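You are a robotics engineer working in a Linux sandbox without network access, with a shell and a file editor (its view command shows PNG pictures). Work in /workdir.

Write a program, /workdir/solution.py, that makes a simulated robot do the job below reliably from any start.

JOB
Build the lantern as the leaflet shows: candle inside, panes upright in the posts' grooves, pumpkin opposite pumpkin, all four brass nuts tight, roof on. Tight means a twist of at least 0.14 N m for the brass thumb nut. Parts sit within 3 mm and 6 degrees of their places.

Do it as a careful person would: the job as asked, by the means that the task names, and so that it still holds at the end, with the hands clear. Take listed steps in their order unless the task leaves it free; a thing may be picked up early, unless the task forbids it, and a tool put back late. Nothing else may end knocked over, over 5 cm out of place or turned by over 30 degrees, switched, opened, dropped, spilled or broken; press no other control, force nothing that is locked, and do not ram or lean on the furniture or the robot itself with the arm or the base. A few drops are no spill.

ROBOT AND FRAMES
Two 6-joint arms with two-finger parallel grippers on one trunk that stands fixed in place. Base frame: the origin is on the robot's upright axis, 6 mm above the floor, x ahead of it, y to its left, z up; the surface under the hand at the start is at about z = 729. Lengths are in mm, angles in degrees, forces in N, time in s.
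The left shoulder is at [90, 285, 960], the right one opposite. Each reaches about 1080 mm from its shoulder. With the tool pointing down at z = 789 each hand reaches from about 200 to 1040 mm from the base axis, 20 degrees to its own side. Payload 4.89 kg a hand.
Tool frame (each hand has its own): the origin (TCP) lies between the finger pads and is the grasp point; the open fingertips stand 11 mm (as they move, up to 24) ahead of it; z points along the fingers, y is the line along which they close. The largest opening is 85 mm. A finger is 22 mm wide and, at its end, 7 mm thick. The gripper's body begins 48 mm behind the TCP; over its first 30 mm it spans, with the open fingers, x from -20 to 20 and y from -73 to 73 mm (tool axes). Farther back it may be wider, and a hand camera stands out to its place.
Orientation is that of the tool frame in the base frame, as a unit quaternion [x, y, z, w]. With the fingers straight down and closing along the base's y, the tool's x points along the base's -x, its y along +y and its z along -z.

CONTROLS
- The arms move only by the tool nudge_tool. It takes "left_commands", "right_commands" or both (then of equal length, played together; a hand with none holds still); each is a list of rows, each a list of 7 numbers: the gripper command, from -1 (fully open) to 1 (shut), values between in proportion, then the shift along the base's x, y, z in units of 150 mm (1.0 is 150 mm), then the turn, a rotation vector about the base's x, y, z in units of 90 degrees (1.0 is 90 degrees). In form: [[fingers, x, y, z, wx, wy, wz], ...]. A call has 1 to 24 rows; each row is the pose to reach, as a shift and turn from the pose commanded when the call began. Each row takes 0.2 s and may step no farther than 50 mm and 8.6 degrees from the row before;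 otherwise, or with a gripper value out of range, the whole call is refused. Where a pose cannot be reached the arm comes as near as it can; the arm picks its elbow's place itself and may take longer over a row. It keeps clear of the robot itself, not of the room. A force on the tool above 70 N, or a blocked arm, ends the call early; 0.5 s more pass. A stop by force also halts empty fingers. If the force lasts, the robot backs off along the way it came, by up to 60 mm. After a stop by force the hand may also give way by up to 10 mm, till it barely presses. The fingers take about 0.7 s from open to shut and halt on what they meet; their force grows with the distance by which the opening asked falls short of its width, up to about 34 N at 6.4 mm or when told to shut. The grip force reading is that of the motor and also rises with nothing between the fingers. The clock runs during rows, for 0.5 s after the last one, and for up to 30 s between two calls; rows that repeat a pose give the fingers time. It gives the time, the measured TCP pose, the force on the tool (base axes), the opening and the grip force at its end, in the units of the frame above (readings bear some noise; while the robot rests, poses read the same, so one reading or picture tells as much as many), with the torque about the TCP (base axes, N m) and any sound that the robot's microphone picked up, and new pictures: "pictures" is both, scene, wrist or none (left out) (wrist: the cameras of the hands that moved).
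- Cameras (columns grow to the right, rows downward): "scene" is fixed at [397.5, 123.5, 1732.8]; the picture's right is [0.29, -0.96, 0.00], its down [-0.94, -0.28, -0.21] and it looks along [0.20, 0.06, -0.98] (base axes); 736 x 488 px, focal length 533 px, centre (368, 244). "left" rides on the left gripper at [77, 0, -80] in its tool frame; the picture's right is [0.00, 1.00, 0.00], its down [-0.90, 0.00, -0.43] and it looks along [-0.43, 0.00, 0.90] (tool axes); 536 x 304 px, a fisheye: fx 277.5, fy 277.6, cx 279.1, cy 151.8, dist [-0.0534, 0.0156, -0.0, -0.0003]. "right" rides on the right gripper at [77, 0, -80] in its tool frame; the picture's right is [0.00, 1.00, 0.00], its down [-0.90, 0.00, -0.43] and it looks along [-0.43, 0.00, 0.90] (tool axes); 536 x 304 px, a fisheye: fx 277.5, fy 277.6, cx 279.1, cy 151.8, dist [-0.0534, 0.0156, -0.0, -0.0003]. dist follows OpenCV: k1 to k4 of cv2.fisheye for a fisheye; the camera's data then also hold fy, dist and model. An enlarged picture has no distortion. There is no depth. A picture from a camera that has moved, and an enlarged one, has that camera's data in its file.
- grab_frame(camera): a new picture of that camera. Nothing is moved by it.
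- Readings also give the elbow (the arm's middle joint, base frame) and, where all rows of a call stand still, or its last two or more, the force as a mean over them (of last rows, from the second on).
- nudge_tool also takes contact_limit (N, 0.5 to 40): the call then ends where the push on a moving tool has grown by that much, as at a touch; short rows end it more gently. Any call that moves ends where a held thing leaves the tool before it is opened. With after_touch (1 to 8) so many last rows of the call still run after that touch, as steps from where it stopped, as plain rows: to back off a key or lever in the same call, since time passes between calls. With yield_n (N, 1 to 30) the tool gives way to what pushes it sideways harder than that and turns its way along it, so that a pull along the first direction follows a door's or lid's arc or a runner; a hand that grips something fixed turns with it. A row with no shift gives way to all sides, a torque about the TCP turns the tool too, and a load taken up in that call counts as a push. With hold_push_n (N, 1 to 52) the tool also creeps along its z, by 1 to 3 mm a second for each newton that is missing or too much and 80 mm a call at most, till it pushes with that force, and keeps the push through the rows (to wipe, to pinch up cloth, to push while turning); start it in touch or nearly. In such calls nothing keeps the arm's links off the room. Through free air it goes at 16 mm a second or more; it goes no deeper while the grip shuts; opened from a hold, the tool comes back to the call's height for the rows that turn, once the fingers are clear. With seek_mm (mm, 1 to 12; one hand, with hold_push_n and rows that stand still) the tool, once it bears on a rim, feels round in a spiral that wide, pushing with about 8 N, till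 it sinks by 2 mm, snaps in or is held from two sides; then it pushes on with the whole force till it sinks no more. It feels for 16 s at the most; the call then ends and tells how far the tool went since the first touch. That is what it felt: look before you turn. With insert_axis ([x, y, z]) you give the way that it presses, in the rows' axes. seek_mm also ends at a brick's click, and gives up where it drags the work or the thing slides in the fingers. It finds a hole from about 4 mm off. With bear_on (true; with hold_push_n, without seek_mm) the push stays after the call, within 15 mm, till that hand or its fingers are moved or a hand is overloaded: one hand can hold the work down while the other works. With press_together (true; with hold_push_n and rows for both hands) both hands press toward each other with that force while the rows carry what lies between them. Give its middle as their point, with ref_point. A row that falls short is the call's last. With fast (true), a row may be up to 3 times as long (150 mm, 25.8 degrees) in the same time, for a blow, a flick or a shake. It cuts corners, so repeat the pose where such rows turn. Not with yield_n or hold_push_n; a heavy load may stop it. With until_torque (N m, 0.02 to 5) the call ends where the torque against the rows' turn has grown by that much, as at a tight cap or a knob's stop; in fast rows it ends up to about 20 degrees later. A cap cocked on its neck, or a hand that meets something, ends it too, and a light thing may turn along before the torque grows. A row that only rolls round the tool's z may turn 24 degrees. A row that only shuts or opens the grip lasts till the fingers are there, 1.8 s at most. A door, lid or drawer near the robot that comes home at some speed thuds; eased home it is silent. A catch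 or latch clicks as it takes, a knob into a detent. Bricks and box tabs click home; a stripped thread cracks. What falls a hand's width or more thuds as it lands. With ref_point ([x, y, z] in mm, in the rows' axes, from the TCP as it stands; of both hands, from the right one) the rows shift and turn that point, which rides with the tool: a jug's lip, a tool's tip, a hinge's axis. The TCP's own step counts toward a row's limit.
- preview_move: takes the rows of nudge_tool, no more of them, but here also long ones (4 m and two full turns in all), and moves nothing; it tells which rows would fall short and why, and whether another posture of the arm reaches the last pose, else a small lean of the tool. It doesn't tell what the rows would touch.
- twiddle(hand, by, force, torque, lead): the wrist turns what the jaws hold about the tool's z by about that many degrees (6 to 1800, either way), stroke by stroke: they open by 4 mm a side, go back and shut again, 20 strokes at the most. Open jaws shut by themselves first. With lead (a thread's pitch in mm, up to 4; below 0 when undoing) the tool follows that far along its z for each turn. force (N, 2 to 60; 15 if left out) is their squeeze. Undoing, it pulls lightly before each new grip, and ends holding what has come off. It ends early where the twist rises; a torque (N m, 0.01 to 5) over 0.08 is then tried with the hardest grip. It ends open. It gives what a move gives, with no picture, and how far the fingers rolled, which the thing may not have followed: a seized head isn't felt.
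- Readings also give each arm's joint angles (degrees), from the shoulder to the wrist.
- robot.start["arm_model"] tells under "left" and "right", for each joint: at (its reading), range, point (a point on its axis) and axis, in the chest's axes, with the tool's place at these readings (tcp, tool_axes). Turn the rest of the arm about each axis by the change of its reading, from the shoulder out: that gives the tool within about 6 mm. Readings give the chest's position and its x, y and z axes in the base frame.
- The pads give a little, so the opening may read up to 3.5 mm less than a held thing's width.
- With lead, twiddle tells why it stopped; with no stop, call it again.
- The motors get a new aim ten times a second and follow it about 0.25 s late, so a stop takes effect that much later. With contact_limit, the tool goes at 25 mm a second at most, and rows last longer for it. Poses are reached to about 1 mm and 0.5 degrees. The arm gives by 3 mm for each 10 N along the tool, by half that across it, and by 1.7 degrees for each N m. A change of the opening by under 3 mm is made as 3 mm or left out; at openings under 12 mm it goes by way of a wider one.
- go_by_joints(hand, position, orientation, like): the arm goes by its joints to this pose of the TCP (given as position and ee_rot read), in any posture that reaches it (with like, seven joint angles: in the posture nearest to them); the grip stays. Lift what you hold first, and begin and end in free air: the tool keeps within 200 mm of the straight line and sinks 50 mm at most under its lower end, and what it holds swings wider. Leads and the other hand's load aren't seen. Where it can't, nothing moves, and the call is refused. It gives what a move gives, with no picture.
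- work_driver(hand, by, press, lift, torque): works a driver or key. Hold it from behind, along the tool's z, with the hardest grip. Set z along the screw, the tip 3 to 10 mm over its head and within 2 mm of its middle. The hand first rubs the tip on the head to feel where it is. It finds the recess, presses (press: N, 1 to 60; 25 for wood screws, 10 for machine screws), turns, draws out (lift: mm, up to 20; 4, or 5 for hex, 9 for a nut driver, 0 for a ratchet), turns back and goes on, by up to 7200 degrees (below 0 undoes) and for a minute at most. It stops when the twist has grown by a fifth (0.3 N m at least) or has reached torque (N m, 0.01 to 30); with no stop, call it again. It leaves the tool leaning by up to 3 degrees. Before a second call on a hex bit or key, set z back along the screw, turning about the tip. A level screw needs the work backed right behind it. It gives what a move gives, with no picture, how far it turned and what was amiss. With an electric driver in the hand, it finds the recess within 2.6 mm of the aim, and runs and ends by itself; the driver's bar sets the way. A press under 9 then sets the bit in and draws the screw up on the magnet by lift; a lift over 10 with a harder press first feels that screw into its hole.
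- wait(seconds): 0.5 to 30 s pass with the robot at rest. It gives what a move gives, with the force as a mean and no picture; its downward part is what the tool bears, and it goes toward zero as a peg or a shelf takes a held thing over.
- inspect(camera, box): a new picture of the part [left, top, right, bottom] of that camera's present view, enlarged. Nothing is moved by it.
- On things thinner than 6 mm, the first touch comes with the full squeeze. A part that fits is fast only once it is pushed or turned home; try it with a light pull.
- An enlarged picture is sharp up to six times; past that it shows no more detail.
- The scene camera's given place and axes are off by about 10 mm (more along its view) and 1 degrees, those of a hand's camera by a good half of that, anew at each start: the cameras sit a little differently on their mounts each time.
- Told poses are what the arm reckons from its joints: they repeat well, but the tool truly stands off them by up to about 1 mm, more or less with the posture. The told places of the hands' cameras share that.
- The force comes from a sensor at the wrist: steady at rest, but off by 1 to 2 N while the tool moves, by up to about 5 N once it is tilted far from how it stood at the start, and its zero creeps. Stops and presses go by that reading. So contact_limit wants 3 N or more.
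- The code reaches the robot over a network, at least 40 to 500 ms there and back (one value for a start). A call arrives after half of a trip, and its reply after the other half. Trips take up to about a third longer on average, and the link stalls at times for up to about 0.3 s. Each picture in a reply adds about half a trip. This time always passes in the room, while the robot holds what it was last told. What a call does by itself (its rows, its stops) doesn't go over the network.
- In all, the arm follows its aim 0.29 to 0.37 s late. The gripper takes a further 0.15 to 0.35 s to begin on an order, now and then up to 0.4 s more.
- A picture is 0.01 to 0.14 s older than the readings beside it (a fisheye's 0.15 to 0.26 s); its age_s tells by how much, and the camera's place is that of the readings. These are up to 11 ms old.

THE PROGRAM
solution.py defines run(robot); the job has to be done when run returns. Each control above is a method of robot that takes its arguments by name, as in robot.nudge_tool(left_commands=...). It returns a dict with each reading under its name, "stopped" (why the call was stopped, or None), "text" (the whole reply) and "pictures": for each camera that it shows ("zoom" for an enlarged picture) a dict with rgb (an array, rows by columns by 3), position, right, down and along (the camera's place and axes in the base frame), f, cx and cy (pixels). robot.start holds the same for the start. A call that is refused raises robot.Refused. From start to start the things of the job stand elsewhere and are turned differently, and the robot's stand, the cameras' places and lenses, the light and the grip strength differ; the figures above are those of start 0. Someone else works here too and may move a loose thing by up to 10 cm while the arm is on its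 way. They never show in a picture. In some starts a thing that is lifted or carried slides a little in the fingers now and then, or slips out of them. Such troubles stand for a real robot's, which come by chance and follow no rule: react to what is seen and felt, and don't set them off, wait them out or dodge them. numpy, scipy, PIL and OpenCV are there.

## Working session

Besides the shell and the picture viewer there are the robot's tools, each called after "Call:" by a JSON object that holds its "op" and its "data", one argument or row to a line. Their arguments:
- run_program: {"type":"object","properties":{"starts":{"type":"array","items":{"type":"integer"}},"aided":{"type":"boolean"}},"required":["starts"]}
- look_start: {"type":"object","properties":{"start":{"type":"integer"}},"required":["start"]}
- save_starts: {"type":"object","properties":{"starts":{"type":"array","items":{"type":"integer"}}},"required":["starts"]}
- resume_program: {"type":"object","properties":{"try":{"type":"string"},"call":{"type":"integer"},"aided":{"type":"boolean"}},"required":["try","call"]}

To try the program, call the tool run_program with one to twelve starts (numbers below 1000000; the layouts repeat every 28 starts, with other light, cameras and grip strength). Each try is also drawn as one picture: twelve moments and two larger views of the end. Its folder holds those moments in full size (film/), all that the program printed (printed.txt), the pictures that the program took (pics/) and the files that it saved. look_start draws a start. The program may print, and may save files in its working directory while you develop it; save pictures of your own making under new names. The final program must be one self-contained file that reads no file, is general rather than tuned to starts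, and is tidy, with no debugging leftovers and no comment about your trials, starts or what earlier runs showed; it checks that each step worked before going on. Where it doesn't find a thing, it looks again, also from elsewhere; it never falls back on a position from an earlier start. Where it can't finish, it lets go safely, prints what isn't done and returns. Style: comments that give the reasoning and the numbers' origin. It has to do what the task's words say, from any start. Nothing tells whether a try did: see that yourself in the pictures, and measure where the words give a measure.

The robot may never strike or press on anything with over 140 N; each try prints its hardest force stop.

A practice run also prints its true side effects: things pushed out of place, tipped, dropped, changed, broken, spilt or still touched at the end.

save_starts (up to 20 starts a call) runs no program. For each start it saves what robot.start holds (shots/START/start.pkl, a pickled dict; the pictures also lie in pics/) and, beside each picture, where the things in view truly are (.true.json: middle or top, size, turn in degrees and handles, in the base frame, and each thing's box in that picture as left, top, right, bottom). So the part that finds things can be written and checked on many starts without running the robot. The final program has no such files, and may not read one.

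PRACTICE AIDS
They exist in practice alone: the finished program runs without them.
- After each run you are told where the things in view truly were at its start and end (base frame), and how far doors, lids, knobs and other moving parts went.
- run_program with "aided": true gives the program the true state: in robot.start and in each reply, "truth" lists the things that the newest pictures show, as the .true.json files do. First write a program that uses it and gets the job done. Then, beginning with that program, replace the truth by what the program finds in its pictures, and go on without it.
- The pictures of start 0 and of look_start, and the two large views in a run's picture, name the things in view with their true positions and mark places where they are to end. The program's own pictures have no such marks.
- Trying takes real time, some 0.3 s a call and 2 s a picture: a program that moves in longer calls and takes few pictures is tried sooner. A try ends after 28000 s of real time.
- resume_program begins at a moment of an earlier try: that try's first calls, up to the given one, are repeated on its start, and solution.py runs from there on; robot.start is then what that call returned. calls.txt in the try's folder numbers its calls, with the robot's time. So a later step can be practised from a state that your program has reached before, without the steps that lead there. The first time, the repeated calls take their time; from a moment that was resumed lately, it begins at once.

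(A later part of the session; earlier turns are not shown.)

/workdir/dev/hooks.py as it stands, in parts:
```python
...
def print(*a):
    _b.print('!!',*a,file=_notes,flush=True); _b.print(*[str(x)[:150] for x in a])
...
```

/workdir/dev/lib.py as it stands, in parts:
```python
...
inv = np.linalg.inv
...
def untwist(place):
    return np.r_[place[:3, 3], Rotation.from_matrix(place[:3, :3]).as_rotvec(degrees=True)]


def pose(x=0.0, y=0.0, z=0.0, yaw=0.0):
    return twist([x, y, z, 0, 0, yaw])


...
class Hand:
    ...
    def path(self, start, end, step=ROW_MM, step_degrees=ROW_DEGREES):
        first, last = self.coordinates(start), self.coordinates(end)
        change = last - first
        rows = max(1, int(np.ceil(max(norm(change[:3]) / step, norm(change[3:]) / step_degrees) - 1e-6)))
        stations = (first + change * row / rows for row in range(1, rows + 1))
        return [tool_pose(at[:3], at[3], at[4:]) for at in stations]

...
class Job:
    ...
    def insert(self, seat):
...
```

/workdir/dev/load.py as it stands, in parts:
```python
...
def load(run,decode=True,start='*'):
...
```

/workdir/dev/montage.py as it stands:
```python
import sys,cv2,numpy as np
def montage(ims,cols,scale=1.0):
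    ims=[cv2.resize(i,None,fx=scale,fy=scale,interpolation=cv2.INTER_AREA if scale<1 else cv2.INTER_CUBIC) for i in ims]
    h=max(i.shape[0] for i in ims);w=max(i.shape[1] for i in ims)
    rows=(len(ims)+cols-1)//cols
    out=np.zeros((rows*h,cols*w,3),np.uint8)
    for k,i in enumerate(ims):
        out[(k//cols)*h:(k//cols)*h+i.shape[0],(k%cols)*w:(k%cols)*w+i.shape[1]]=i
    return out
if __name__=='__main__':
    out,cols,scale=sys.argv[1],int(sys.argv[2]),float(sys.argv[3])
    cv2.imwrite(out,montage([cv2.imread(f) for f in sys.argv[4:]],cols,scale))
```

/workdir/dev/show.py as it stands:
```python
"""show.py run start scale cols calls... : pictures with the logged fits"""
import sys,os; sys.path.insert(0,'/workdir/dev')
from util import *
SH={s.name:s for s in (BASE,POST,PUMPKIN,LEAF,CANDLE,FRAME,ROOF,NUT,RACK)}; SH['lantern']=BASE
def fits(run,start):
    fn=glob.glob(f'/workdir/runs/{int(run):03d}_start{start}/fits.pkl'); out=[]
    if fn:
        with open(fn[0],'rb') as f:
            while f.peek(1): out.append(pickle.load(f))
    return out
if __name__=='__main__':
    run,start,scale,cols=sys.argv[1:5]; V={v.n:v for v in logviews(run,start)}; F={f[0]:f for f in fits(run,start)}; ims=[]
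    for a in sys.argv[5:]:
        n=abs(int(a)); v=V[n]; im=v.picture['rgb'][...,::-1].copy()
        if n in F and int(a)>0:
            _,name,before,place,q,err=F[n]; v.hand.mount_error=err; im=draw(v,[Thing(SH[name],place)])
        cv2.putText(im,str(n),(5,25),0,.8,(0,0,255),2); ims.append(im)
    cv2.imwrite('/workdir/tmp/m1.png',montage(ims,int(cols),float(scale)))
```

```bash
cd /workdir && cat dev/util.py dev/load.py dev/sub.py; cat runs/014_start12/notes.txt | grep -v lowered | head -120
```

```text
import sys,json,pickle,glob; sys.path.insert(0,'/workdir/dev')
from load import load
from montage import montage
import lib
from lib import *
np.set_printoptions(precision=2,suppress=True,linewidth=190)
NAMES={'lantern base':BASE,'grooved post':POST,'pumpkin pane':PUMPKIN,'leaf pane':LEAF,'battery candle':CANDLE,'lantern frame':FRAME,'lantern roof':ROOF,'brass thumb nut':NUT}
def thing(t):
    s=NAMES[t['name']]; return Thing(s,pose(*t['centre'][:2],t['foot_top_z'][0],t['yaw']+22.5*(s is NUT)))
def truth(s):
    seen={}
    for c in ['scene','left','right']:
        for t in json.load(open(f'/workdir/shots/{s%28}/pics/000_{c}.true.json'))['things']: seen[(t['name'],tuple(t['centre']))]=t
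    T=[thing(t) for t in seen.values()]
    P=[t for t in T if t.shape in PANES]
    T.append(Thing(RACK,pose(*(np.mean([p.place[:3,3] for p in P],0)-[0,0,6]),yaw_of(P[0].place))))
    return T
class Fake:
    def __init__(s,start): s.start=start
def logviews(run,start,tags=None):
    L=load(run,True,start); r=Fake(L[0][3]); H={h:Hand(r,h) for h in('left','right')}; out=[]
    for n,name,kw,rep,tag in L[1:]:
        if 'left_position' in rep:
            for h in H.values(): h.reading=rep
        if name in('inspect','grab_frame') and kw['camera']!='scene':
            v=H[kw['camera']].view(list(rep['pictures'].values())[0]); v.n=n; v.tag=tag
            if tags is None or tag in tags: out.append(v)
    return out
def startviews(s):
    st=pickle.load(open(f'/workdir/shots/{s}/start.pkl','rb'))
    return [View(st['pictures'][h],Hand(Fake(st),h)) for h in('left','right')]
def draw(v,things,im=None,col=(255,0,0),blockers=()):
    im=v.picture['rgb'][...,::-1].copy() if im is None else im
    eye=v.camera[:3,3]
    for t in things:
        P=apply(t.place,t.shape.edges(apply(inv(t.place),eye))[0]); ok=~t.hides(P,eye)&~v.gripper.hides(P,eye)
        for b in blockers: ok&=~b.hides(P,eye)
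        for u in v.pixels(P[ok]):
            if abs(u).max()<2000: cv2.circle(im,tuple(int(round(a*16)) for a in u),13,col,-1,cv2.LINE_AA,4)
    return im
import pickle,cv2,glob
def load(run,decode=True,start='*'):
    fn=glob.glob(f'/workdir/runs/{int(run):03d}_start{start}/log.pkl')[0]
    out=[]
    with open(fn,'rb') as f:
        while True:
            try: e=pickle.load(f)
            except Exception: break
            if decode:
                for p in e[3]['pictures'].values(): p['rgb']=cv2.imdecode(p['rgb'],1)
            out.append(e)
    return out
def sub(f,a,b,n=1):
    import glob
    f=glob.glob(f'/workdir/src/*{f}*')[0] if '/' not in f else f
    s=open(f).read(); assert a in s,(f,a); open(f,'w').write(s.replace(a,b,n))
def between(f,a,b,new):
    import glob
    f=glob.glob(f'/workdir/src/*{f}*')[0] if '/' not in f else f
    s=open(f).read(); i=s.index(a); j=s.index(b,i+1) if b else len(s); open(f,'w').write(s[:i]+new+s[j:])
27 lantern? 0.88 [657.74 219.25 729.00 0.75 -0.12 8.82]
53 calibrated 13 [3.97 -2.14 -0.46 0.03 -0.45 -0.99] [655.28 220.58 728.42 0.00 0.00 9.57]
53 checkpoint
55 candle? 0.86 0.79 [401.23 16.03 728.26 0.00 -0.02 -2.95]
55   cost 0.05
57   again 0.87 [-0.12 -0.10 -0.14 0.00 -0.00 3.59]
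64   gripped 0.78 37.60 [-0.39 -0.06 -0.21 -0.40 -0.12 0.18]
68   load 0.78 0.30 [0.07 0.04 -0.04 0.04 0.06 -0.00] 37.60
69   lantern 0.88 [-0.03 0.03 0.03]
69   guides
71   load 0.79 0.36 [0.09 -0.01 -0.06 0.09 0.08 0.00] 37.60
81   lantern 0.90 [0.07 -0.13 -0.04]
82   sits 0.64 [-0.66 0.46 0.53 -0.18 -0.15 0.09] 124.70
82 checkpoint
84 post? 0.94 0.78 [508.69 447.37 727.98 0.03 0.03 -26.90]
84   cost 0.26
86   again 0.81 [-0.17 -0.01 0.52 0.02 0.02 -0.01]
93   gripped 0.78 20.00 [-0.68 0.04 0.00 -0.00 0.07 0.00]
97   load 0.80 0.68 [-0.37 -0.07 0.45 0.02 0.14 -0.08] 20.00
98   lantern 0.74 [-0.04 0.21 0.14]
98   guides
100   load 0.81 0.75 [-0.37 -0.09 0.47 0.01 0.15 -0.03] 20.00
110   lantern 0.71 [-0.19 -0.26 -0.08]
111   sits 0.92 [1.74 -1.02 -2.03 -0.05 -0.10 0.02] 169.50
111 checkpoint
113 post? 0.88 0.87 [577.74 467.56 728.47 -0.01 0.06 -105.72]
113   cost 0.20
115   again 0.90 [0.20 -0.32 0.20 0.00 0.02 -0.02]
122   gripped 0.67 20.00 [-0.77 -0.10 0.54 -0.45 1.09 0.43]
126   load 0.82 1.94 [1.60 -0.03 -1.23 0.06 -0.90 -0.18] 20.00
127   lantern 0.71 [0.23 0.03 -0.01]
127   guides
129   load 0.85 0.11 [-0.00 -0.00 0.02 -0.00 -0.00 -0.07] 20.00
136   lantern 0.63 [-0.11 -0.03 0.07]
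137   sits 0.74 [0.28 -0.18 -0.56 -0.24 0.05 90.61] 210.20
137 checkpoint
139 post? 0.89 0.83 [531.92 368.18 728.40 -0.01 0.08 -113.03]
139   cost 1.02
141   again 0.87 [0.24 -0.53 0.34 -0.00 0.02 0.13]
148   gripped 0.74 20.00 [-1.39 0.03 1.07 -0.01 0.48 -0.20]
152   load 0.78 0.67 [0.23 -0.08 -0.20 -0.05 -0.18 0.06] 20.00
153   lantern 0.65 [0.24 -0.01 0.23]
153   guides
155   load 0.77 0.81 [0.33 -0.11 -0.30 -0.06 -0.18 0.08] 20.00
169   lantern 0.64 [0.52 0.45 0.34]
170   sits 0.77 [-1.08 0.44 -0.40 -0.23 0.16 -90.67] 261.60
170 checkpoint
172 post? 0.82 0.97 [823.69 477.10 728.37 0.03 -0.05 168.22]
172   cost 0.93
174   again 0.73 [0.68 -0.53 0.06 -0.01 0.02 -0.11]
181   gripped 0.48 20.00 [-0.31 -0.27 -0.02 0.14 0.10 -0.60]
185   load 0.91 3.07 [0.21 0.05 -0.12 -0.32 -1.52 0.12] 20.00
186   lantern 0.69 [-0.41 0.26 -0.29]
186   guides
188   load 0.89 0.10 [-0.07 0.01 0.06 0.02 0.03 0.02] 20.00
420   lantern 0.61 [-1.58 -0.29 1.16]
421   sits 0.89 [-0.18 -0.92 -1.26 -0.19 0.02 -1.56] 590.50
421 checkpoint
423 pumpkin pane? 0.98 0.76 [673.86 375.64 734.33 -0.00 -0.00 100.33]
423   cost 0.95
425   again 0.82 [-0.56 0.59 -0.23 0.02 -0.00 -0.01]
432   gripped 0.72 4.00 [-0.32 -0.14 0.45 -0.11 -0.23 -0.11]
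436   load 0.76 1.67 [0.16 0.03 0.34 0.05 -0.62 -0.12] 4.00
437   lantern 0.68 [-0.01 0.40 0.00]
437   guides [0.06 0.03] [-0.42 0.03]
439   load 0.84 2.16 [-0.63 -0.06 0.68 -0.01 -0.53 -0.13] 4.00
455   lantern 0.66 [-0.60 -0.41 -0.09]
456   sits 0.96 [0.01 -0.41 -5.80 -0.87 -0.01 0.21] 643.70
456 checkpoint
458 pumpkin pane? 0.98 0.76 [630.37 367.59 734.39 0.00 -0.00 100.33]
458   cost 0.80
460   again 0.54 [5.37 0.06 0.12 0.02 -0.00 -0.67]
467   gripped 0.59 4.00 [-3.46 -0.03 -0.12 -0.06 -0.05 0.31]
471   load 0.75 5.83 [-0.49 0.02 -0.01 0.15 -2.06 -0.15] 4.00
472   lantern 0.56 [0.08 0.30 -0.10]
472   guides [0.50 -0.30] [-0.02 -0.21]
474   load 0.74 2.01 [0.47 0.05 -0.33 -0.03 0.49 0.06] 4.00
484   lantern 0.59 [0.27 0.43 -0.35]
485   sits 0.97 [-0.10 0.47 -0.71 -0.10 0.13 0.15] 689.00
485 checkpoint
487 leaf pane? 0.98 0.83 [586.75 359.94 734.31 -0.01 0.01 100.07]
487   cost 1.57
489   again 0.80 [-0.59 0.01 -0.38 -0.00 0.00 0.02]
496   gripped 0.70 4.00 [-0.34 -0.12 -0.19 0.07 -0.05 -0.02]
500   load 0.86 18.81 [5.67 0.63 -4.57 0.88 -8.16 -0.04] 4.00
501   lantern 0.52 [0.06 -0.32 -0.26]
501   guides [-0.27 -0.02] [0.04 0.47]
503   load 0.87 25.60 [-0.24 0.29 -8.55 0.07 2.59 -0.28] 4.00
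!! leaf pane: the leaf pane catches 90 mm over its seat
```

View /workdir/runs/014_start12/film.png

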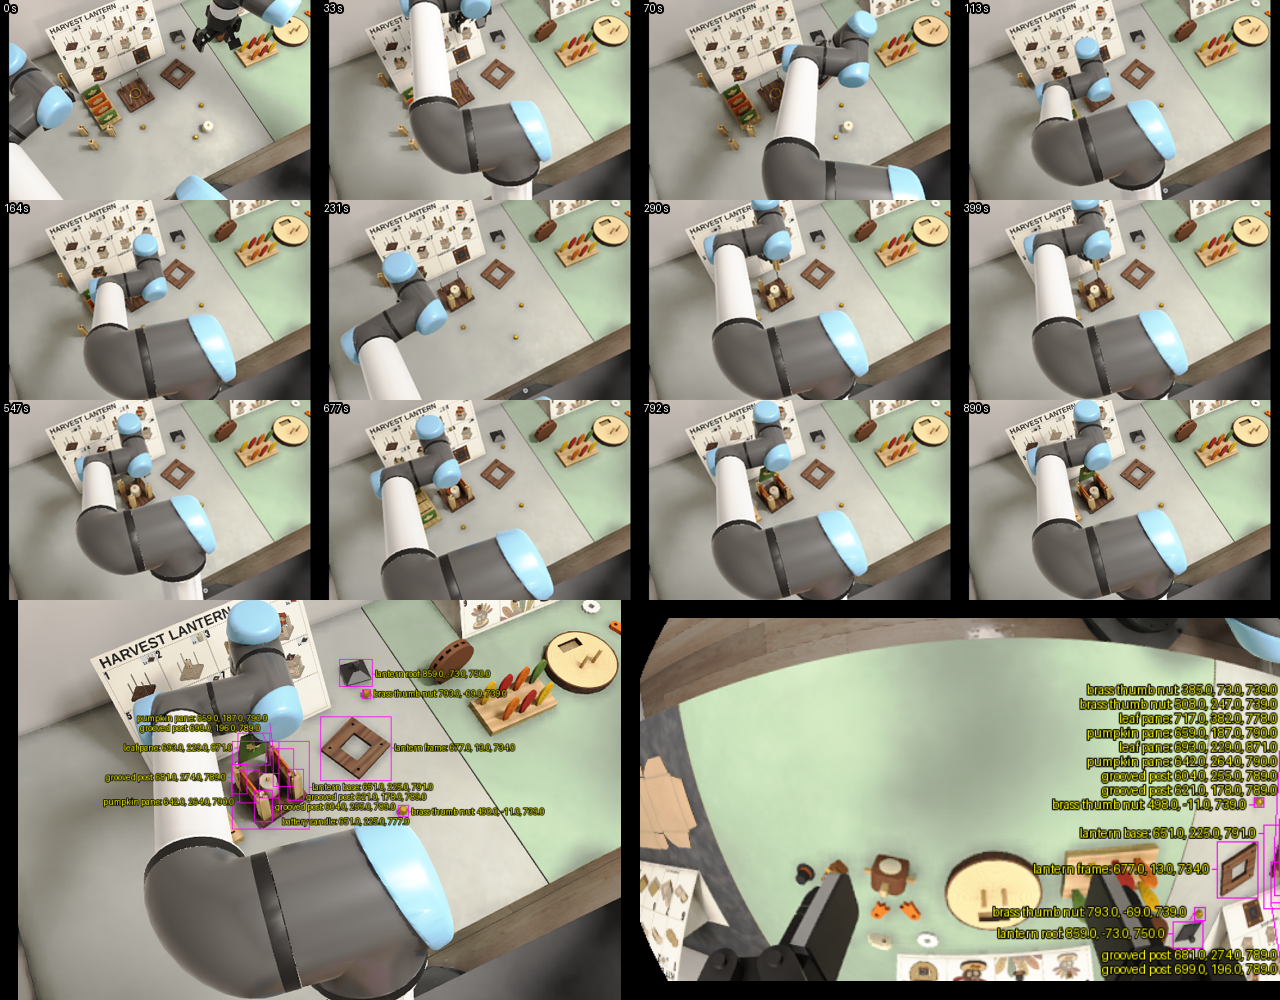

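```bash
cd /workdir && python3 dev/show.py 14 12 0.8 4 -458 -460 -467 -471 -489 -496 -500 -503 && grep lowered runs/014_start12/notes.txt | head -70
```

```text
76   lowered [0.00 0.00] [0.05 0.50 -0.84 -0.04 0.05 0.10] True
105   lowered [0.00 0.00] [0.89 -0.18 -0.29 0.21 -0.17 -0.05] True
131   lowered [0.00 0.00] [0.07 -0.07 0.21 0.13 0.14 0.13] True
158   lowered [0.00 0.00] [0.83 0.21 2.44 0.07 -0.12 -0.04] True
164   lowered [0.55 0.00] [-0.26 -0.14 -0.66 0.00 -0.03 -0.04] True
193   lowered [0.00 0.00] [-0.14 -0.35 109.64 -0.24 0.18 0.29] True
199   lowered [0.55 0.00] [-0.20 -0.18 109.44 0.30 -0.21 -0.30] True
205   lowered [0.00 0.55] [1.02 -0.19 109.64 0.30 -0.21 0.17] True
211   lowered [-0.55 0.00] [0.23 -0.24 109.74 -0.14 0.06 0.28] True
217   lowered [-0.00 -0.55] [-0.85 0.34 109.54 -0.13 0.17 0.29] True
223   lowered [0.00 0.00] [-0.13 -0.14 109.64 0.08 -0.07 -0.18] True
229   lowered [1.00 0.00] [-0.21 -1.87 109.64 -0.24 0.18 0.05] True
235   lowered [0.71 0.71] [0.67 -0.90 109.74 -0.24 0.18 0.05] True
241   lowered [0.00 1.00] [0.82 -0.22 109.64 0.18 -0.19 -0.53] True
247   lowered [-0.71 0.71] [0.86 -0.21 109.64 -0.25 0.06 0.40] True
253   lowered [-1.00 0.00] [0.01 1.12 109.84 0.11 0.26 0.17] True
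259   lowered [-0.71 -0.71] [-0.68 1.61 109.94 -0.03 0.05 -0.07] True
264   lowered [-0.00 -1.00] [-0.94 0.13 109.64 -0.03 0.05 -0.07] True
270   lowered [0.71 -0.71] [-0.72 -1.05 109.64 -0.25 0.07 -0.18] True
276   lowered [1.70 0.00] [0.05 -1.67 109.54 -0.03 0.05 -0.41] True
282   lowered [1.47 0.85] [0.76 -2.32 95.74 -0.17 -0.28 -0.19] True
288   lowered [2.02 0.85] [0.77 -2.71 95.54 -0.18 -0.40 0.28] True
294   lowered [1.47 1.40] [1.15 -1.34 95.44 0.21 0.14 0.29] True
300   lowered [0.92 0.85] [0.31 -0.88 95.24 0.21 0.14 -0.18] True
306   lowered [1.47 0.30] [0.55 -2.29 4.44 -0.50 -0.14 0.28] True
312   lowered [2.02 0.30] [0.12 -1.29 2.34 0.33 0.13 -0.18] True
318   lowered [1.47 0.85] [0.61 -1.92 2.64 -0.15 -0.06 0.28] True
324   lowered [0.92 0.30] [0.21 -0.66 2.44 -0.03 -0.07 0.28] True
330   lowered [1.47 -0.25] [-1.00 -1.93 2.34 0.01 0.40 -0.41] True
336   lowered [1.47 0.30] [0.10 -1.60 2.34 -0.25 0.07 -0.30] True
342   lowered [2.47 0.30] [0.10 -2.52 2.44 0.09 0.04 -0.30] True
348   lowered [2.18 1.01] [1.42 -2.84 2.44 0.08 -0.07 -0.30] True
354   lowered [1.47 1.30] [1.76 -1.66 2.64 0.06 -0.30 -0.30] True
360   lowered [0.77 1.01] [0.54 -0.85 2.24 -0.02 0.17 -0.29] True
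366   lowered [0.47 0.30] [0.60 -0.21 2.14 0.20 0.02 0.28] True
372   lowered [0.77 -0.41] [-0.45 -0.80 2.64 -0.16 -0.17 0.05] True
378   lowered [1.47 -0.70] [-0.82 -1.28 2.74 0.20 0.03 -0.52] True
384   lowered [2.18 -0.41] [-1.17 -2.32 2.64 -0.23 0.30 0.05] True
390   lowered [3.17 0.30] [-0.09 -3.15 2.34 0.21 0.14 0.06] True
394   lowered [2.94 1.15] [0.87 -3.37 2.44 0.09 0.04 0.06] True
398   lowered [2.32 1.77] [1.59 -2.17 2.34 0.09 0.04 0.06] True
404   lowered [1.47 2.00] [2.05 -1.42 2.54 0.07 -0.19 0.05] True
409   lowered [0.62 1.77] [2.04 -0.38 2.64 0.31 -0.10 0.05] True
415   lowered [0.00 1.15] [1.18 -0.61 -0.06 -0.14 0.06 0.06] True
444   lowered [0.00 0.00] [0.28 -0.52 84.76 -0.30 0.14 -0.09] True
450   lowered [0.55 0.00] [-0.92 -0.62 -1.23 -0.30 0.26 0.38] True
479   lowered [0.00 0.00] [-0.18 -0.12 0.80 -0.08 0.13 0.00] True
508   lowered [0.00 0.00] [-2.53 -0.52 90.63 -0.10 0.67 0.11] True
514   lowered [0.55 0.00] [-0.24 -1.08 90.86 -0.06 0.09 -0.12] True
520   lowered [0.00 0.55] [0.70 -0.41 90.77 -0.24 -0.06 -0.13] True
523   lowered [-0.55 0.00] [-0.22 0.22 90.86 0.09 0.08 0.05] True
527   lowered [-0.00 -0.55] [-0.41 -0.21 90.68 -0.10 -0.23 0.04] True
533   lowered [0.00 0.00] [0.26 -0.43 90.68 -0.10 -0.23 0.04] True
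539   lowered [1.00 0.00] [-0.26 -1.05 90.48 -0.10 -0.23 0.04] True
545   lowered [0.71 0.71] [0.07 -0.88 90.29 -0.12 -0.40 0.13] True
551   lowered [0.00 1.00] [1.20 -0.11 90.58 0.21 -0.26 0.47] True
557   lowered [-0.71 0.71] [0.55 -0.06 90.58 -0.25 -0.22 -0.13] True
563   lowered [-1.00 0.00] [0.33 1.07 90.58 -0.02 -0.16 0.30] True
569   lowered [-0.71 -0.71] [-0.16 0.68 90.69 -0.12 -0.39 0.29] True
575   lowered [-0.00 -1.00] [-0.58 0.10 90.48 0.16 -0.18 -0.11] True
581   lowered [0.71 -0.71] [-0.67 -0.99 90.28 0.07 -0.25 -0.11] True
587   lowered [1.70 0.00] [0.15 -2.14 90.48 -0.10 -0.23 0.04] True
592   lowered [1.47 0.85] [0.37 -1.48 90.58 -0.01 -0.16 0.05] True
598   lowered [0.85 1.47] [1.37 -0.84 90.69 0.13 -0.33 0.22] True
603   lowered [0.00 1.70] [1.45 -0.48 91.07 0.24 -0.10 0.06] True
609   lowered [-0.85 1.47] [1.70 0.09 91.16 -0.06 0.09 -0.12] True
614   lowered [-1.47 0.85] [1.49 1.48 90.59 0.06 -0.41 -0.11] True
620   lowered [-1.70 0.00] [0.51 1.62 90.47 0.24 -0.10 0.06] True
625   lowered [-1.47 -0.85] [-0.68 1.17 90.09 -0.02 -0.32 0.05] True
631   lowered [-0.85 -1.47] [-0.71 0.97 90.38 -0.10 -0.23 0.04] True
```

View /workdir/tmp/m1.png

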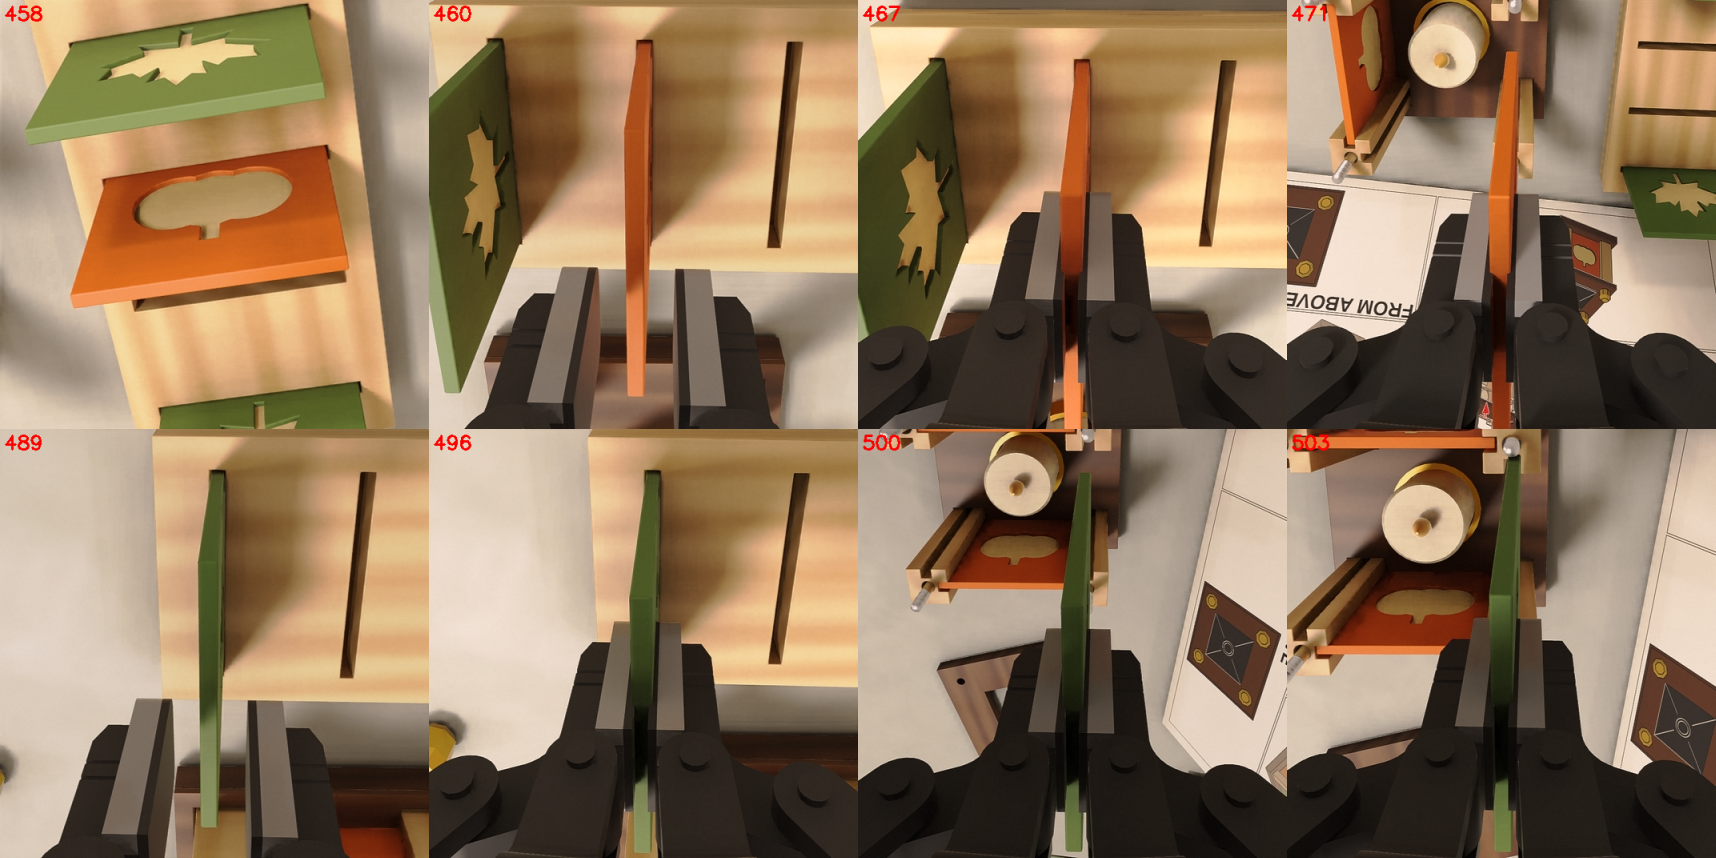

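```bash
cd /workdir && cat dev/joints.py; cat > tmp/a.py <<'E'
import sys; sys.path.insert(0,'dev')
from util import *
L=load(14,False,12)
cmd=np.zeros(6); p0=None
for n,name,kw,r,tag in L[187:235]:
    if name!='nudge_tool': continue
    T=pose(*r['left_position']); T[:3,:3]=Rotation.from_quat(r['left_ee_rot']).as_matrix()
    if p0 is None: p0=T; prev=T; continue
    row=np.array(kw['left_commands'][-1][1:])*[150,150,150,90,90,90]
    m=np.r_[T[:3,3]-p0[:3,3],untwist(T@inv(p0))[3:]]
    if r['stopped']: cmd=m.copy()
    else: cmd=cmd+row
    print(n,len(kw['left_commands']),'row',row,'cmd',cmd,'meas',m,'S' if r['stopped'] else '',r['clock'], r['left_ft_force'], r['left_ft_torque'])
print(L[193][3]['text'])
E
python3 tmp/a.py
```

```text
import sys,time; sys.path.insert(0,'/workdir/dev')
from util import *
def analyse(run,start='*',side='left'):
    L=load(run,False,start); st=L[0][3]; M=st['arm_model'][side]
    C=np.eye(4); C[:3,:3]=np.array(st['chest axes']).T; C[:3,3]=st['chest position']
    def jac(q):
        T=C.copy(); S=[]
        for a0,p,ax,qi in zip(M['at'],M['point'],M['axis'],q):
            S.append((apply(T,p),T[:3,:3]@ax)); T=T@pose(*p)@turn(*np.array(ax)*(qi-a0))@inv(pose(*p))
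        tcp=apply(T,M['tcp'])
        return np.array([np.r_[np.cross(ax,tcp-p)*np.pi/180,ax] for p,ax in S]).T[:,[0,1,3,4,5,6]]
    def tool(r):
        p=pose(*r[side+'_position']); p[:3,:3]=Rotation.from_quat(r[side+'_ee_rot']).as_matrix(); return p
    d=lambda a,b: np.r_[(a-b)[:3,3],untwist(a@inv(b))[3:]]
    aim=tool(st); out=[]; valid=True
    for n,name,kw,r,tag in L[1:]:
        if name!='nudge_tool' or side+'_commands' not in kw: continue
        P=[aim]
        for row in kw[side+'_commands']:
            p=turn(*np.array(row[4:])*90)@aim; p[:3,3]=aim[:3,3]+np.array(row[1:4])*150; P.append(p)
        aim=P[-1]
        if r['stopped']: aim=tool(r); out.append((n,None,None,None)); continue
        last=[p for p in P if norm(d(p,aim))>1e-6]
        J=inv(jac(r[side+'_joint angles']))
        out.append((n,J@d(aim,last[-1]) if last else np.zeros(6),J@d(tool(r),aim),d(tool(r),aim)))
    return out
if __name__=='__main__':
    for n,step,e,c in analyse(sys.argv[1])[int(sys.argv[2]):int(sys.argv[3])]:
        print(n,'stop' if step is None else f'step {step} err {e} cart {c}')
189 2 row [ 0.  0. -6.  0.  0.  0.] cmd [ 0.  0. -6.  0.  0.  0.] meas [-0.1   0.1  -6.2   0.13 -0.1   0.11]  290.5 [0.0, 0.3, 0.6] [-0.04, -0.01, 0.03]
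190 2 row [ 0.02 -0.31  0.36  0.02  0.26 -0.29] cmd [ 0.02 -0.31 -5.64  0.02  0.26 -0.29] meas [-0.1   0.1  -6.3  -0.   -0.   -0.47]  291.6 [0.1, 0.6, 0.5] [-0.09, 0.01, 0.02]
191 2 row [ 0.01 -0.19  0.28  0.09  0.09  0.18] cmd [ 0.02 -0.5  -5.36  0.11  0.35 -0.11] meas [-0.3  -0.9  -5.3   0.3   0.48 -0.47]  292.9 [-0.5, 0.3, 0.2] [-0.04, -0.07, 0.04]
192 2 row [ 0.13  0.41 -0.32 -0.09 -0.2   0.18] cmd [ 0.15 -0.09 -5.68  0.02  0.16  0.07] meas [-0.3   0.   -5.2   0.12  0.01  0.11]  294.0 [0.2, -0.2, 0.3] [0.02, 0.03, 0.03]
193 23 row [   0.    0. -117.    0.    0.    0.] cmd [-0.1  -0.1  -9.2   0.01 -0.11  0.11] meas [-0.1  -0.1  -9.2   0.01 -0.11  0.11] S 296.2 [0.0, 0.2, 0.9] [-0.04, -0.01, 0.04]
194 1 row [ 0.02 -0.11  2.5   0.14  0.27 -0.29] cmd [-0.08 -0.21 -6.7   0.15  0.16 -0.17] meas [ 0.    0.   -7.3   0.3   0.48 -0.47]  297.2 [-0.6, 0.0, 0.0] [0.0, -0.08, 0.03]
195 2 row [ 0.55  0.    0.   -0.    0.   -0.  ] cmd [ 0.47 -0.21 -6.7   0.15  0.16 -0.17] meas [ 0.6  -0.1  -6.4   0.3   0.48 -0.47]  298.4 [-0.5, 0.2, -0.3] [-0.03, -0.05, 0.03]
196 2 row [-0.13 -0.11 -0.3  -0.15 -0.33  0.3 ] cmd [ 0.33 -0.33 -7.   -0.01 -0.17  0.13] meas [ 0.6   0.1  -6.4   0.01 -0.11  0.11]  299.6 [-0.1, 0.3, 0.0] [-0.04, -0.01, 0.03]
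197 2 row [-0.08 -0.19 -0.18  0.08  0.16 -0.17] cmd [ 0.25 -0.51 -7.17  0.08 -0.01 -0.04] meas [ 0.4  -0.5  -7.1   0.    0.    0.11]  300.8 [-0.1, 0.6, -0.1] [-0.09, -0.02, 0.02]
198 2 row [ 0.04  0.17  0.24  0.09  0.09 -0.17] cmd [ 0.29 -0.34 -6.93  0.16  0.08 -0.22] meas [ 0.5  -0.6  -7.1   0.3   0.48 -0.47]  302.0 [-0.7, 0.2, 0.4] [-0.01, -0.09, 0.04]
199 23 row [   0.      0.   -116.14    0.      0.      0.  ] cmd [ 0.6  -0.6  -9.4   0.3   0.48 -0.47] meas [ 0.6  -0.6  -9.4   0.3   0.48 -0.47] S 303.9 [0.0, 0.0, 0.4] [0.01, -0.01, 0.04]
200 1 row [-0.13  0.39  2.5  -0.15 -0.33  0.3 ] cmd [ 0.47 -0.21 -6.9   0.15  0.16 -0.17] meas [ 0.3  -0.4  -7.2   0.13 -0.1   0.11]  304.9 [-0.6, -0.3, -0.4] [0.04, -0.08, 0.04]
201 2 row [-0.55  0.55  0.   -0.    0.    0.  ] cmd [-0.08  0.34 -6.9   0.15  0.16 -0.17] meas [-0.2   0.8  -7.2   0.13 -0.1   0.11]  306.1 [-0.2, -0.1, -0.6] [0.01, -0.03, 0.03]
202 2 row [ 0.12 -0.46  0.3   0.02  0.26 -0.29] cmd [ 0.03 -0.13 -6.6   0.17  0.42 -0.46] meas [-0.5   0.   -6.1   0.01 -0.12 -0.47]  307.3 [-0.3, 0.4, -0.1] [-0.06, -0.03, 0.03]
203 2 row [ 0.25  0.2  -0.48  0.09  0.16  0.18] cmd [ 0.28  0.08 -7.08  0.25  0.58 -0.28] meas [-0.5   0.1  -7.3   0.3   0.48 -0.47]  308.5 [0.2, 0.2, -0.3] [-0.03, 0.05, 0.03]
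204 2 row [ 0.25  0.14  0.24 -0.09 -0.2   0.18] cmd [ 0.53  0.22 -6.84  0.16  0.38 -0.1 ] meas [-0.2   0.8  -7.3   0.3   0.49 -0.01]  309.7 [0.1, 0.5, -0.6] [-0.08, 0.03, 0.03]
205 22 row [   0.      0.   -115.94    0.      0.      0.  ] cmd [ 0.4   0.6  -9.2   0.3   0.49 -0.01] meas [ 0.4   0.6  -9.2   0.3   0.49 -0.01] S 311.5 [-0.4, 0.0, 0.4] [-0.01, -0.09, 0.03]
206 1 row [-0.48 -0.26  2.5  -0.16 -0.33 -0.17] cmd [-0.08  0.34 -6.7   0.15  0.16 -0.17] meas [ 0.1  0.2 -6.7 -0.  -0.  -0. ]  312.5 [-0.4, -0.6, -0.4] [0.1, -0.05, 0.02]
207 2 row [-0.55 -0.55  0.   -0.    0.    0.  ] cmd [-0.63 -0.21 -6.7   0.15  0.16 -0.17] meas [-0.2 -0.5 -6.6 -0.  -0.  -0. ]  313.7 [0.2, -0.2, -0.6] [0.03, 0.02, 0.03]
208 2 row [-0.43  0.29 -0.1   0.15  0.16 -0.17] cmd [-1.07  0.07 -6.8   0.29  0.31 -0.34] meas [-1.3  -0.3  -6.8  -0.01 -0.   -0.58]  314.9 [-0.1, 0.3, -0.4] [-0.05, -0.02, 0.03]
209 2 row [0.4  0.05 0.06 0.09 0.1  0.24] cmd [-0.67  0.13 -6.74  0.38  0.41 -0.1 ] meas [-1.3  -0.3  -6.9   0.12  0.01  0.11]  316.1 [-0.4, 0.3, -0.5] [-0.03, -0.05, 0.03]
210 2 row [ 0.4   0.05  0.12  0.02  0.09 -0.17] cmd [-0.27  0.18 -6.62  0.4   0.49 -0.27] meas [-0.4  -0.6  -6.9   0.11  0.01 -0.  ]  317.3 [-0.2, 0.4, -0.6] [-0.04, -0.02, 0.03]
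211 23 row [   0.      0.   -116.14    0.      0.      0.  ] cmd [-0.1   0.1  -9.1   0.12  0.01  0.11] meas [-0.1   0.1  -9.1   0.12  0.01  0.11] S 319.1 [-0.5, -0.6, 0.9] [0.08, -0.07, 0.02]
212 1 row [-0.53 -0.31  2.5   0.03  0.15 -0.28] cmd [-0.63 -0.21 -6.6   0.15  0.16 -0.17] meas [-1.2  -0.3  -6.9   0.3   0.48 -0.59]  320.1 [-0.6, 0.2, 0.1] [-0.02, -0.07, 0.03]
213 2 row [ 0.55 -0.55  0.   -0.    0.    0.  ] cmd [-0.08 -0.76 -6.6   0.15  0.16 -0.17] meas [-0.4  -0.5  -6.9   0.3   0.48 -0.47]  321.3 [-0.6, 0.1, -0.5] [-0.02, -0.07, 0.03]
214 2 row [ 0.32 -0.26  0.3  -0.15 -0.33  0.3 ] cmd [ 0.23 -1.03 -6.3  -0.01 -0.17  0.13] meas [ 0.1  -1.3  -6.4   0.11  0.01 -0.58]  322.5 [-0.3, 0.3, -0.7] [-0.05, -0.04, 0.04]
215 2 row [-0.11  0.32 -0.12  0.02  0.09  0.25] cmd [ 0.12 -0.7  -6.42  0.02 -0.08  0.37] meas [ 0.1  -1.2  -6.4   0.    0.    0.11]  323.7 [-0.1, 0.2, -0.3] [-0.04, 0.0, 0.04]
216 2 row [-0.11  0.26 -0.12  0.09  0.09 -0.17] cmd [ 0.01 -0.44 -6.54  0.1   0.01  0.2 ] meas [ 0.1  -1.2  -6.3   0.    0.    0.11]  324.9 [-0.3, 0.3, -0.3] [-0.06, -0.03, 0.04]
217 23 row [   0.      0.   -116.24    0.      0.      0.  ] cmd [-0.5  -0.9  -9.3   0.    0.    0.11] meas [-0.5  -0.9  -9.3   0.    0.    0.11] S 326.7 [-0.6, 0.0, 0.7] [0.0, -0.04, 0.04]
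218 1 row [ 0.42  0.14  2.5   0.15  0.16 -0.29] cmd [-0.08 -0.76 -6.8   0.15  0.16 -0.17] meas [-0.2  -0.6  -6.9   0.3   0.48 -0.47]  327.7 [-0.1, 0.0, -0.7] [0.01, -0.01, 0.04]
219 2 row [ 0.    0.55  0.   -0.    0.    0.  ] cmd [-0.08 -0.21 -6.8   0.15  0.16 -0.17] meas [ 0.5   0.3  -6.9   0.3   0.48 -0.47]  328.9 [-0.2, 0.0, -0.6] [0.0, -0.03, 0.04]
220 2 row [-0.58 -0.51  0.1  -0.15 -0.33  0.3 ] cmd [-0.67 -0.73 -6.7  -0.01 -0.17  0.13] meas [-0.2  -0.4  -7.    0.11  0.01 -0.  ]  330.1 [0.5, 0.5, -0.9] [-0.07, 0.08, 0.03]
221 2 row [ 0.07  0.11  0.12  0.02  0.09 -0.1 ] cmd [-0.6  -0.61 -6.58  0.01 -0.08  0.02] meas [-0.2  -0.4  -7.    0.11  0.01 -0.  ]  331.3 [0.5, 0.3, -0.7] [-0.05, 0.07, 0.03]
222 2 row [ 0.07  0.11  0.12  0.02  0.09 -0.1 ] cmd [-0.53 -0.5  -6.46  0.03  0.   -0.08] meas [ 0.   -0.4  -6.3   0.21  0.24 -0.36]  332.5 [-0.2, 0.1, -0.7] [-0.02, -0.02, 0.02]
223 23 row [   0.      0.   -116.04    0.      0.      0.  ] cmd [ 0.2  -0.4  -9.2   0.21  0.24 -0.36] meas [ 0.2  -0.4  -9.2   0.21  0.24 -0.36] S 334.4 [0.0, 0.7, 0.6] [-0.09, 0.01, 0.04]
224 1 row [-0.28  0.19  2.5  -0.06 -0.09  0.18] cmd [-0.08 -0.21 -6.7   0.15  0.16 -0.17] meas [-0.2  -0.4  -7.    0.21  0.24 -0.36]  335.4 [-0.3, 0.6, -0.1] [-0.08, -0.04, 0.03]
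225 2 row [ 1.  0.  0. -0.  0. -0.] cmd [ 0.92 -0.21 -6.7   0.15  0.16 -0.17] meas [-0.1  -0.4  -7.    0.21  0.24 -0.36]  336.6 [-0.2, 0.6, -0.2] [-0.08, -0.02, 0.03]
226 2 row [ 1.02  0.19  0.3  -0.06 -0.09  0.18] cmd [ 1.93 -0.03 -6.4   0.09  0.07  0.01] meas [ 1.3   0.1  -6.3   0.21  0.24 -0.36]  337.8 [-0.1, 0.4, -0.4] [-0.07, -0.01, 0.02]
227 2 row [-0.23 -0.19 -0.24 -0.04 -0.05  0.11] cmd [ 1.7  -0.21 -6.64  0.05  0.01  0.12] meas [ 1.3   0.1  -6.3   0.21  0.25  0.22]  339.0 [-0.1, 0.5, -0.7] [-0.07, 0.0, 0.03]
228 2 row [-0.23 -0.19 -0.24 -0.04 -0.06 -0.24] cmd [ 1.47 -0.4  -6.88  0.01 -0.04 -0.12] meas [ 1.3   0.1  -6.5   0.01 -0.12 -0.12]  340.2 [-0.7, 0.1, -0.5] [0.0, -0.09, 0.02]
229 23 row [   0.      0.   -116.14    0.      0.      0.  ] cmd [ 1.4   0.1  -9.2   0.01 -0.12 -0.12] meas [ 1.4   0.1  -9.2   0.01 -0.12 -0.12] S 342.1 [-0.4, 0.2, 0.6] [-0.04, -0.08, 0.04]
230 1 row [-0.48 -0.31  2.5   0.14  0.27 -0.05] cmd [ 0.92 -0.21 -6.7   0.15  0.16 -0.17] meas [ 0.9  -0.5  -6.8   0.01 -0.12 -0.12]  343.1 [-0.5, 0.5, -0.2] [-0.06, -0.06, 0.02]
231 2 row [-0.29  0.71  0.   -0.    0.   -0.  ] cmd [ 0.62  0.49 -6.7   0.15  0.16 -0.17] meas [ 0.3  -0.2  -6.8  -0.   -0.   -0.11]  344.3 [0.1, 0.4, -0.5] [-0.06, 0.02, 0.03]
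232 2 row [ 0.32  0.69  0.1   0.15  0.16 -0.06] cmd [ 0.94  1.19 -6.6   0.3   0.31 -0.23] meas [ 0.5   0.7  -6.7   0.3   0.49 -0.12]  345.5 [-0.4, -0.2, -0.4] [0.03, -0.04, 0.03]
233 2 row [ 0.07 -0.12  0.   -0.09 -0.2  -0.03] cmd [ 1.02  1.07 -6.59  0.2   0.11 -0.26] meas [ 0.5   0.7  -6.7   0.3   0.49 -0.12]  346.7 [-0.3, 0.1, 0.0] [-0.01, -0.04, 0.03]
234 2 row [ 0.07 -0.12  0.   -0.09 -0.2  -0.03] cmd [ 1.09  0.94 -6.59  0.11 -0.08 -0.29] meas [ 0.4   0.8  -6.7   0.01 -0.12 -0.12]  347.9 [0.1, 0.9, -0.4] [-0.11, 0.02, 0.03]
clock: 296.2
left_position: [701.6, 189.0, 935.4]
left_ee_rot: [-0.085, 0.996, -0.004, -0.01]
left_ft_force: [0.0, 0.2, 0.9]
left_ft_torque: [-0.04, -0.01, 0.04]
left_width: 20.0
left_grasp_force: 36.9
left_joint angles: [8.2, 29.7, 0.0, 82.8, 111.4, 89.3, 17.9]
left_elbow: [266.9, 383.0, 1329.0]
right_position: [359.4, -599.6, 1099.9]
right_ee_rot: [0.0, 1.0, 0.0, 0.0]
right_ft_force: [0.9, -0.2, 0.2]
right_ft_torque: [0.03, 0.12, -0.01]
right_width: 85.2
right_grasp_force: 0.0
right_joint angles: [-53.5, -23.5, 0.0, 114.6, 91.1, 90.0, -53.5]
right_elbow: [-35.1, -280.0, 1350.0]
left joints allow a turn about the tool's z of: [190.0, -150.0]
chest position: [-0.1, 0.2, 959.9]
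chest axes: [[1.0, 0.0, 0.0], [0.0, 1.0, 0.0], [0.0, 0.0, 1.0]]
stopped in row 8 (left hand): the force on the tool changed by as much as was asked; the commanded pose now lies on the row's line, as far along as the tool got
```

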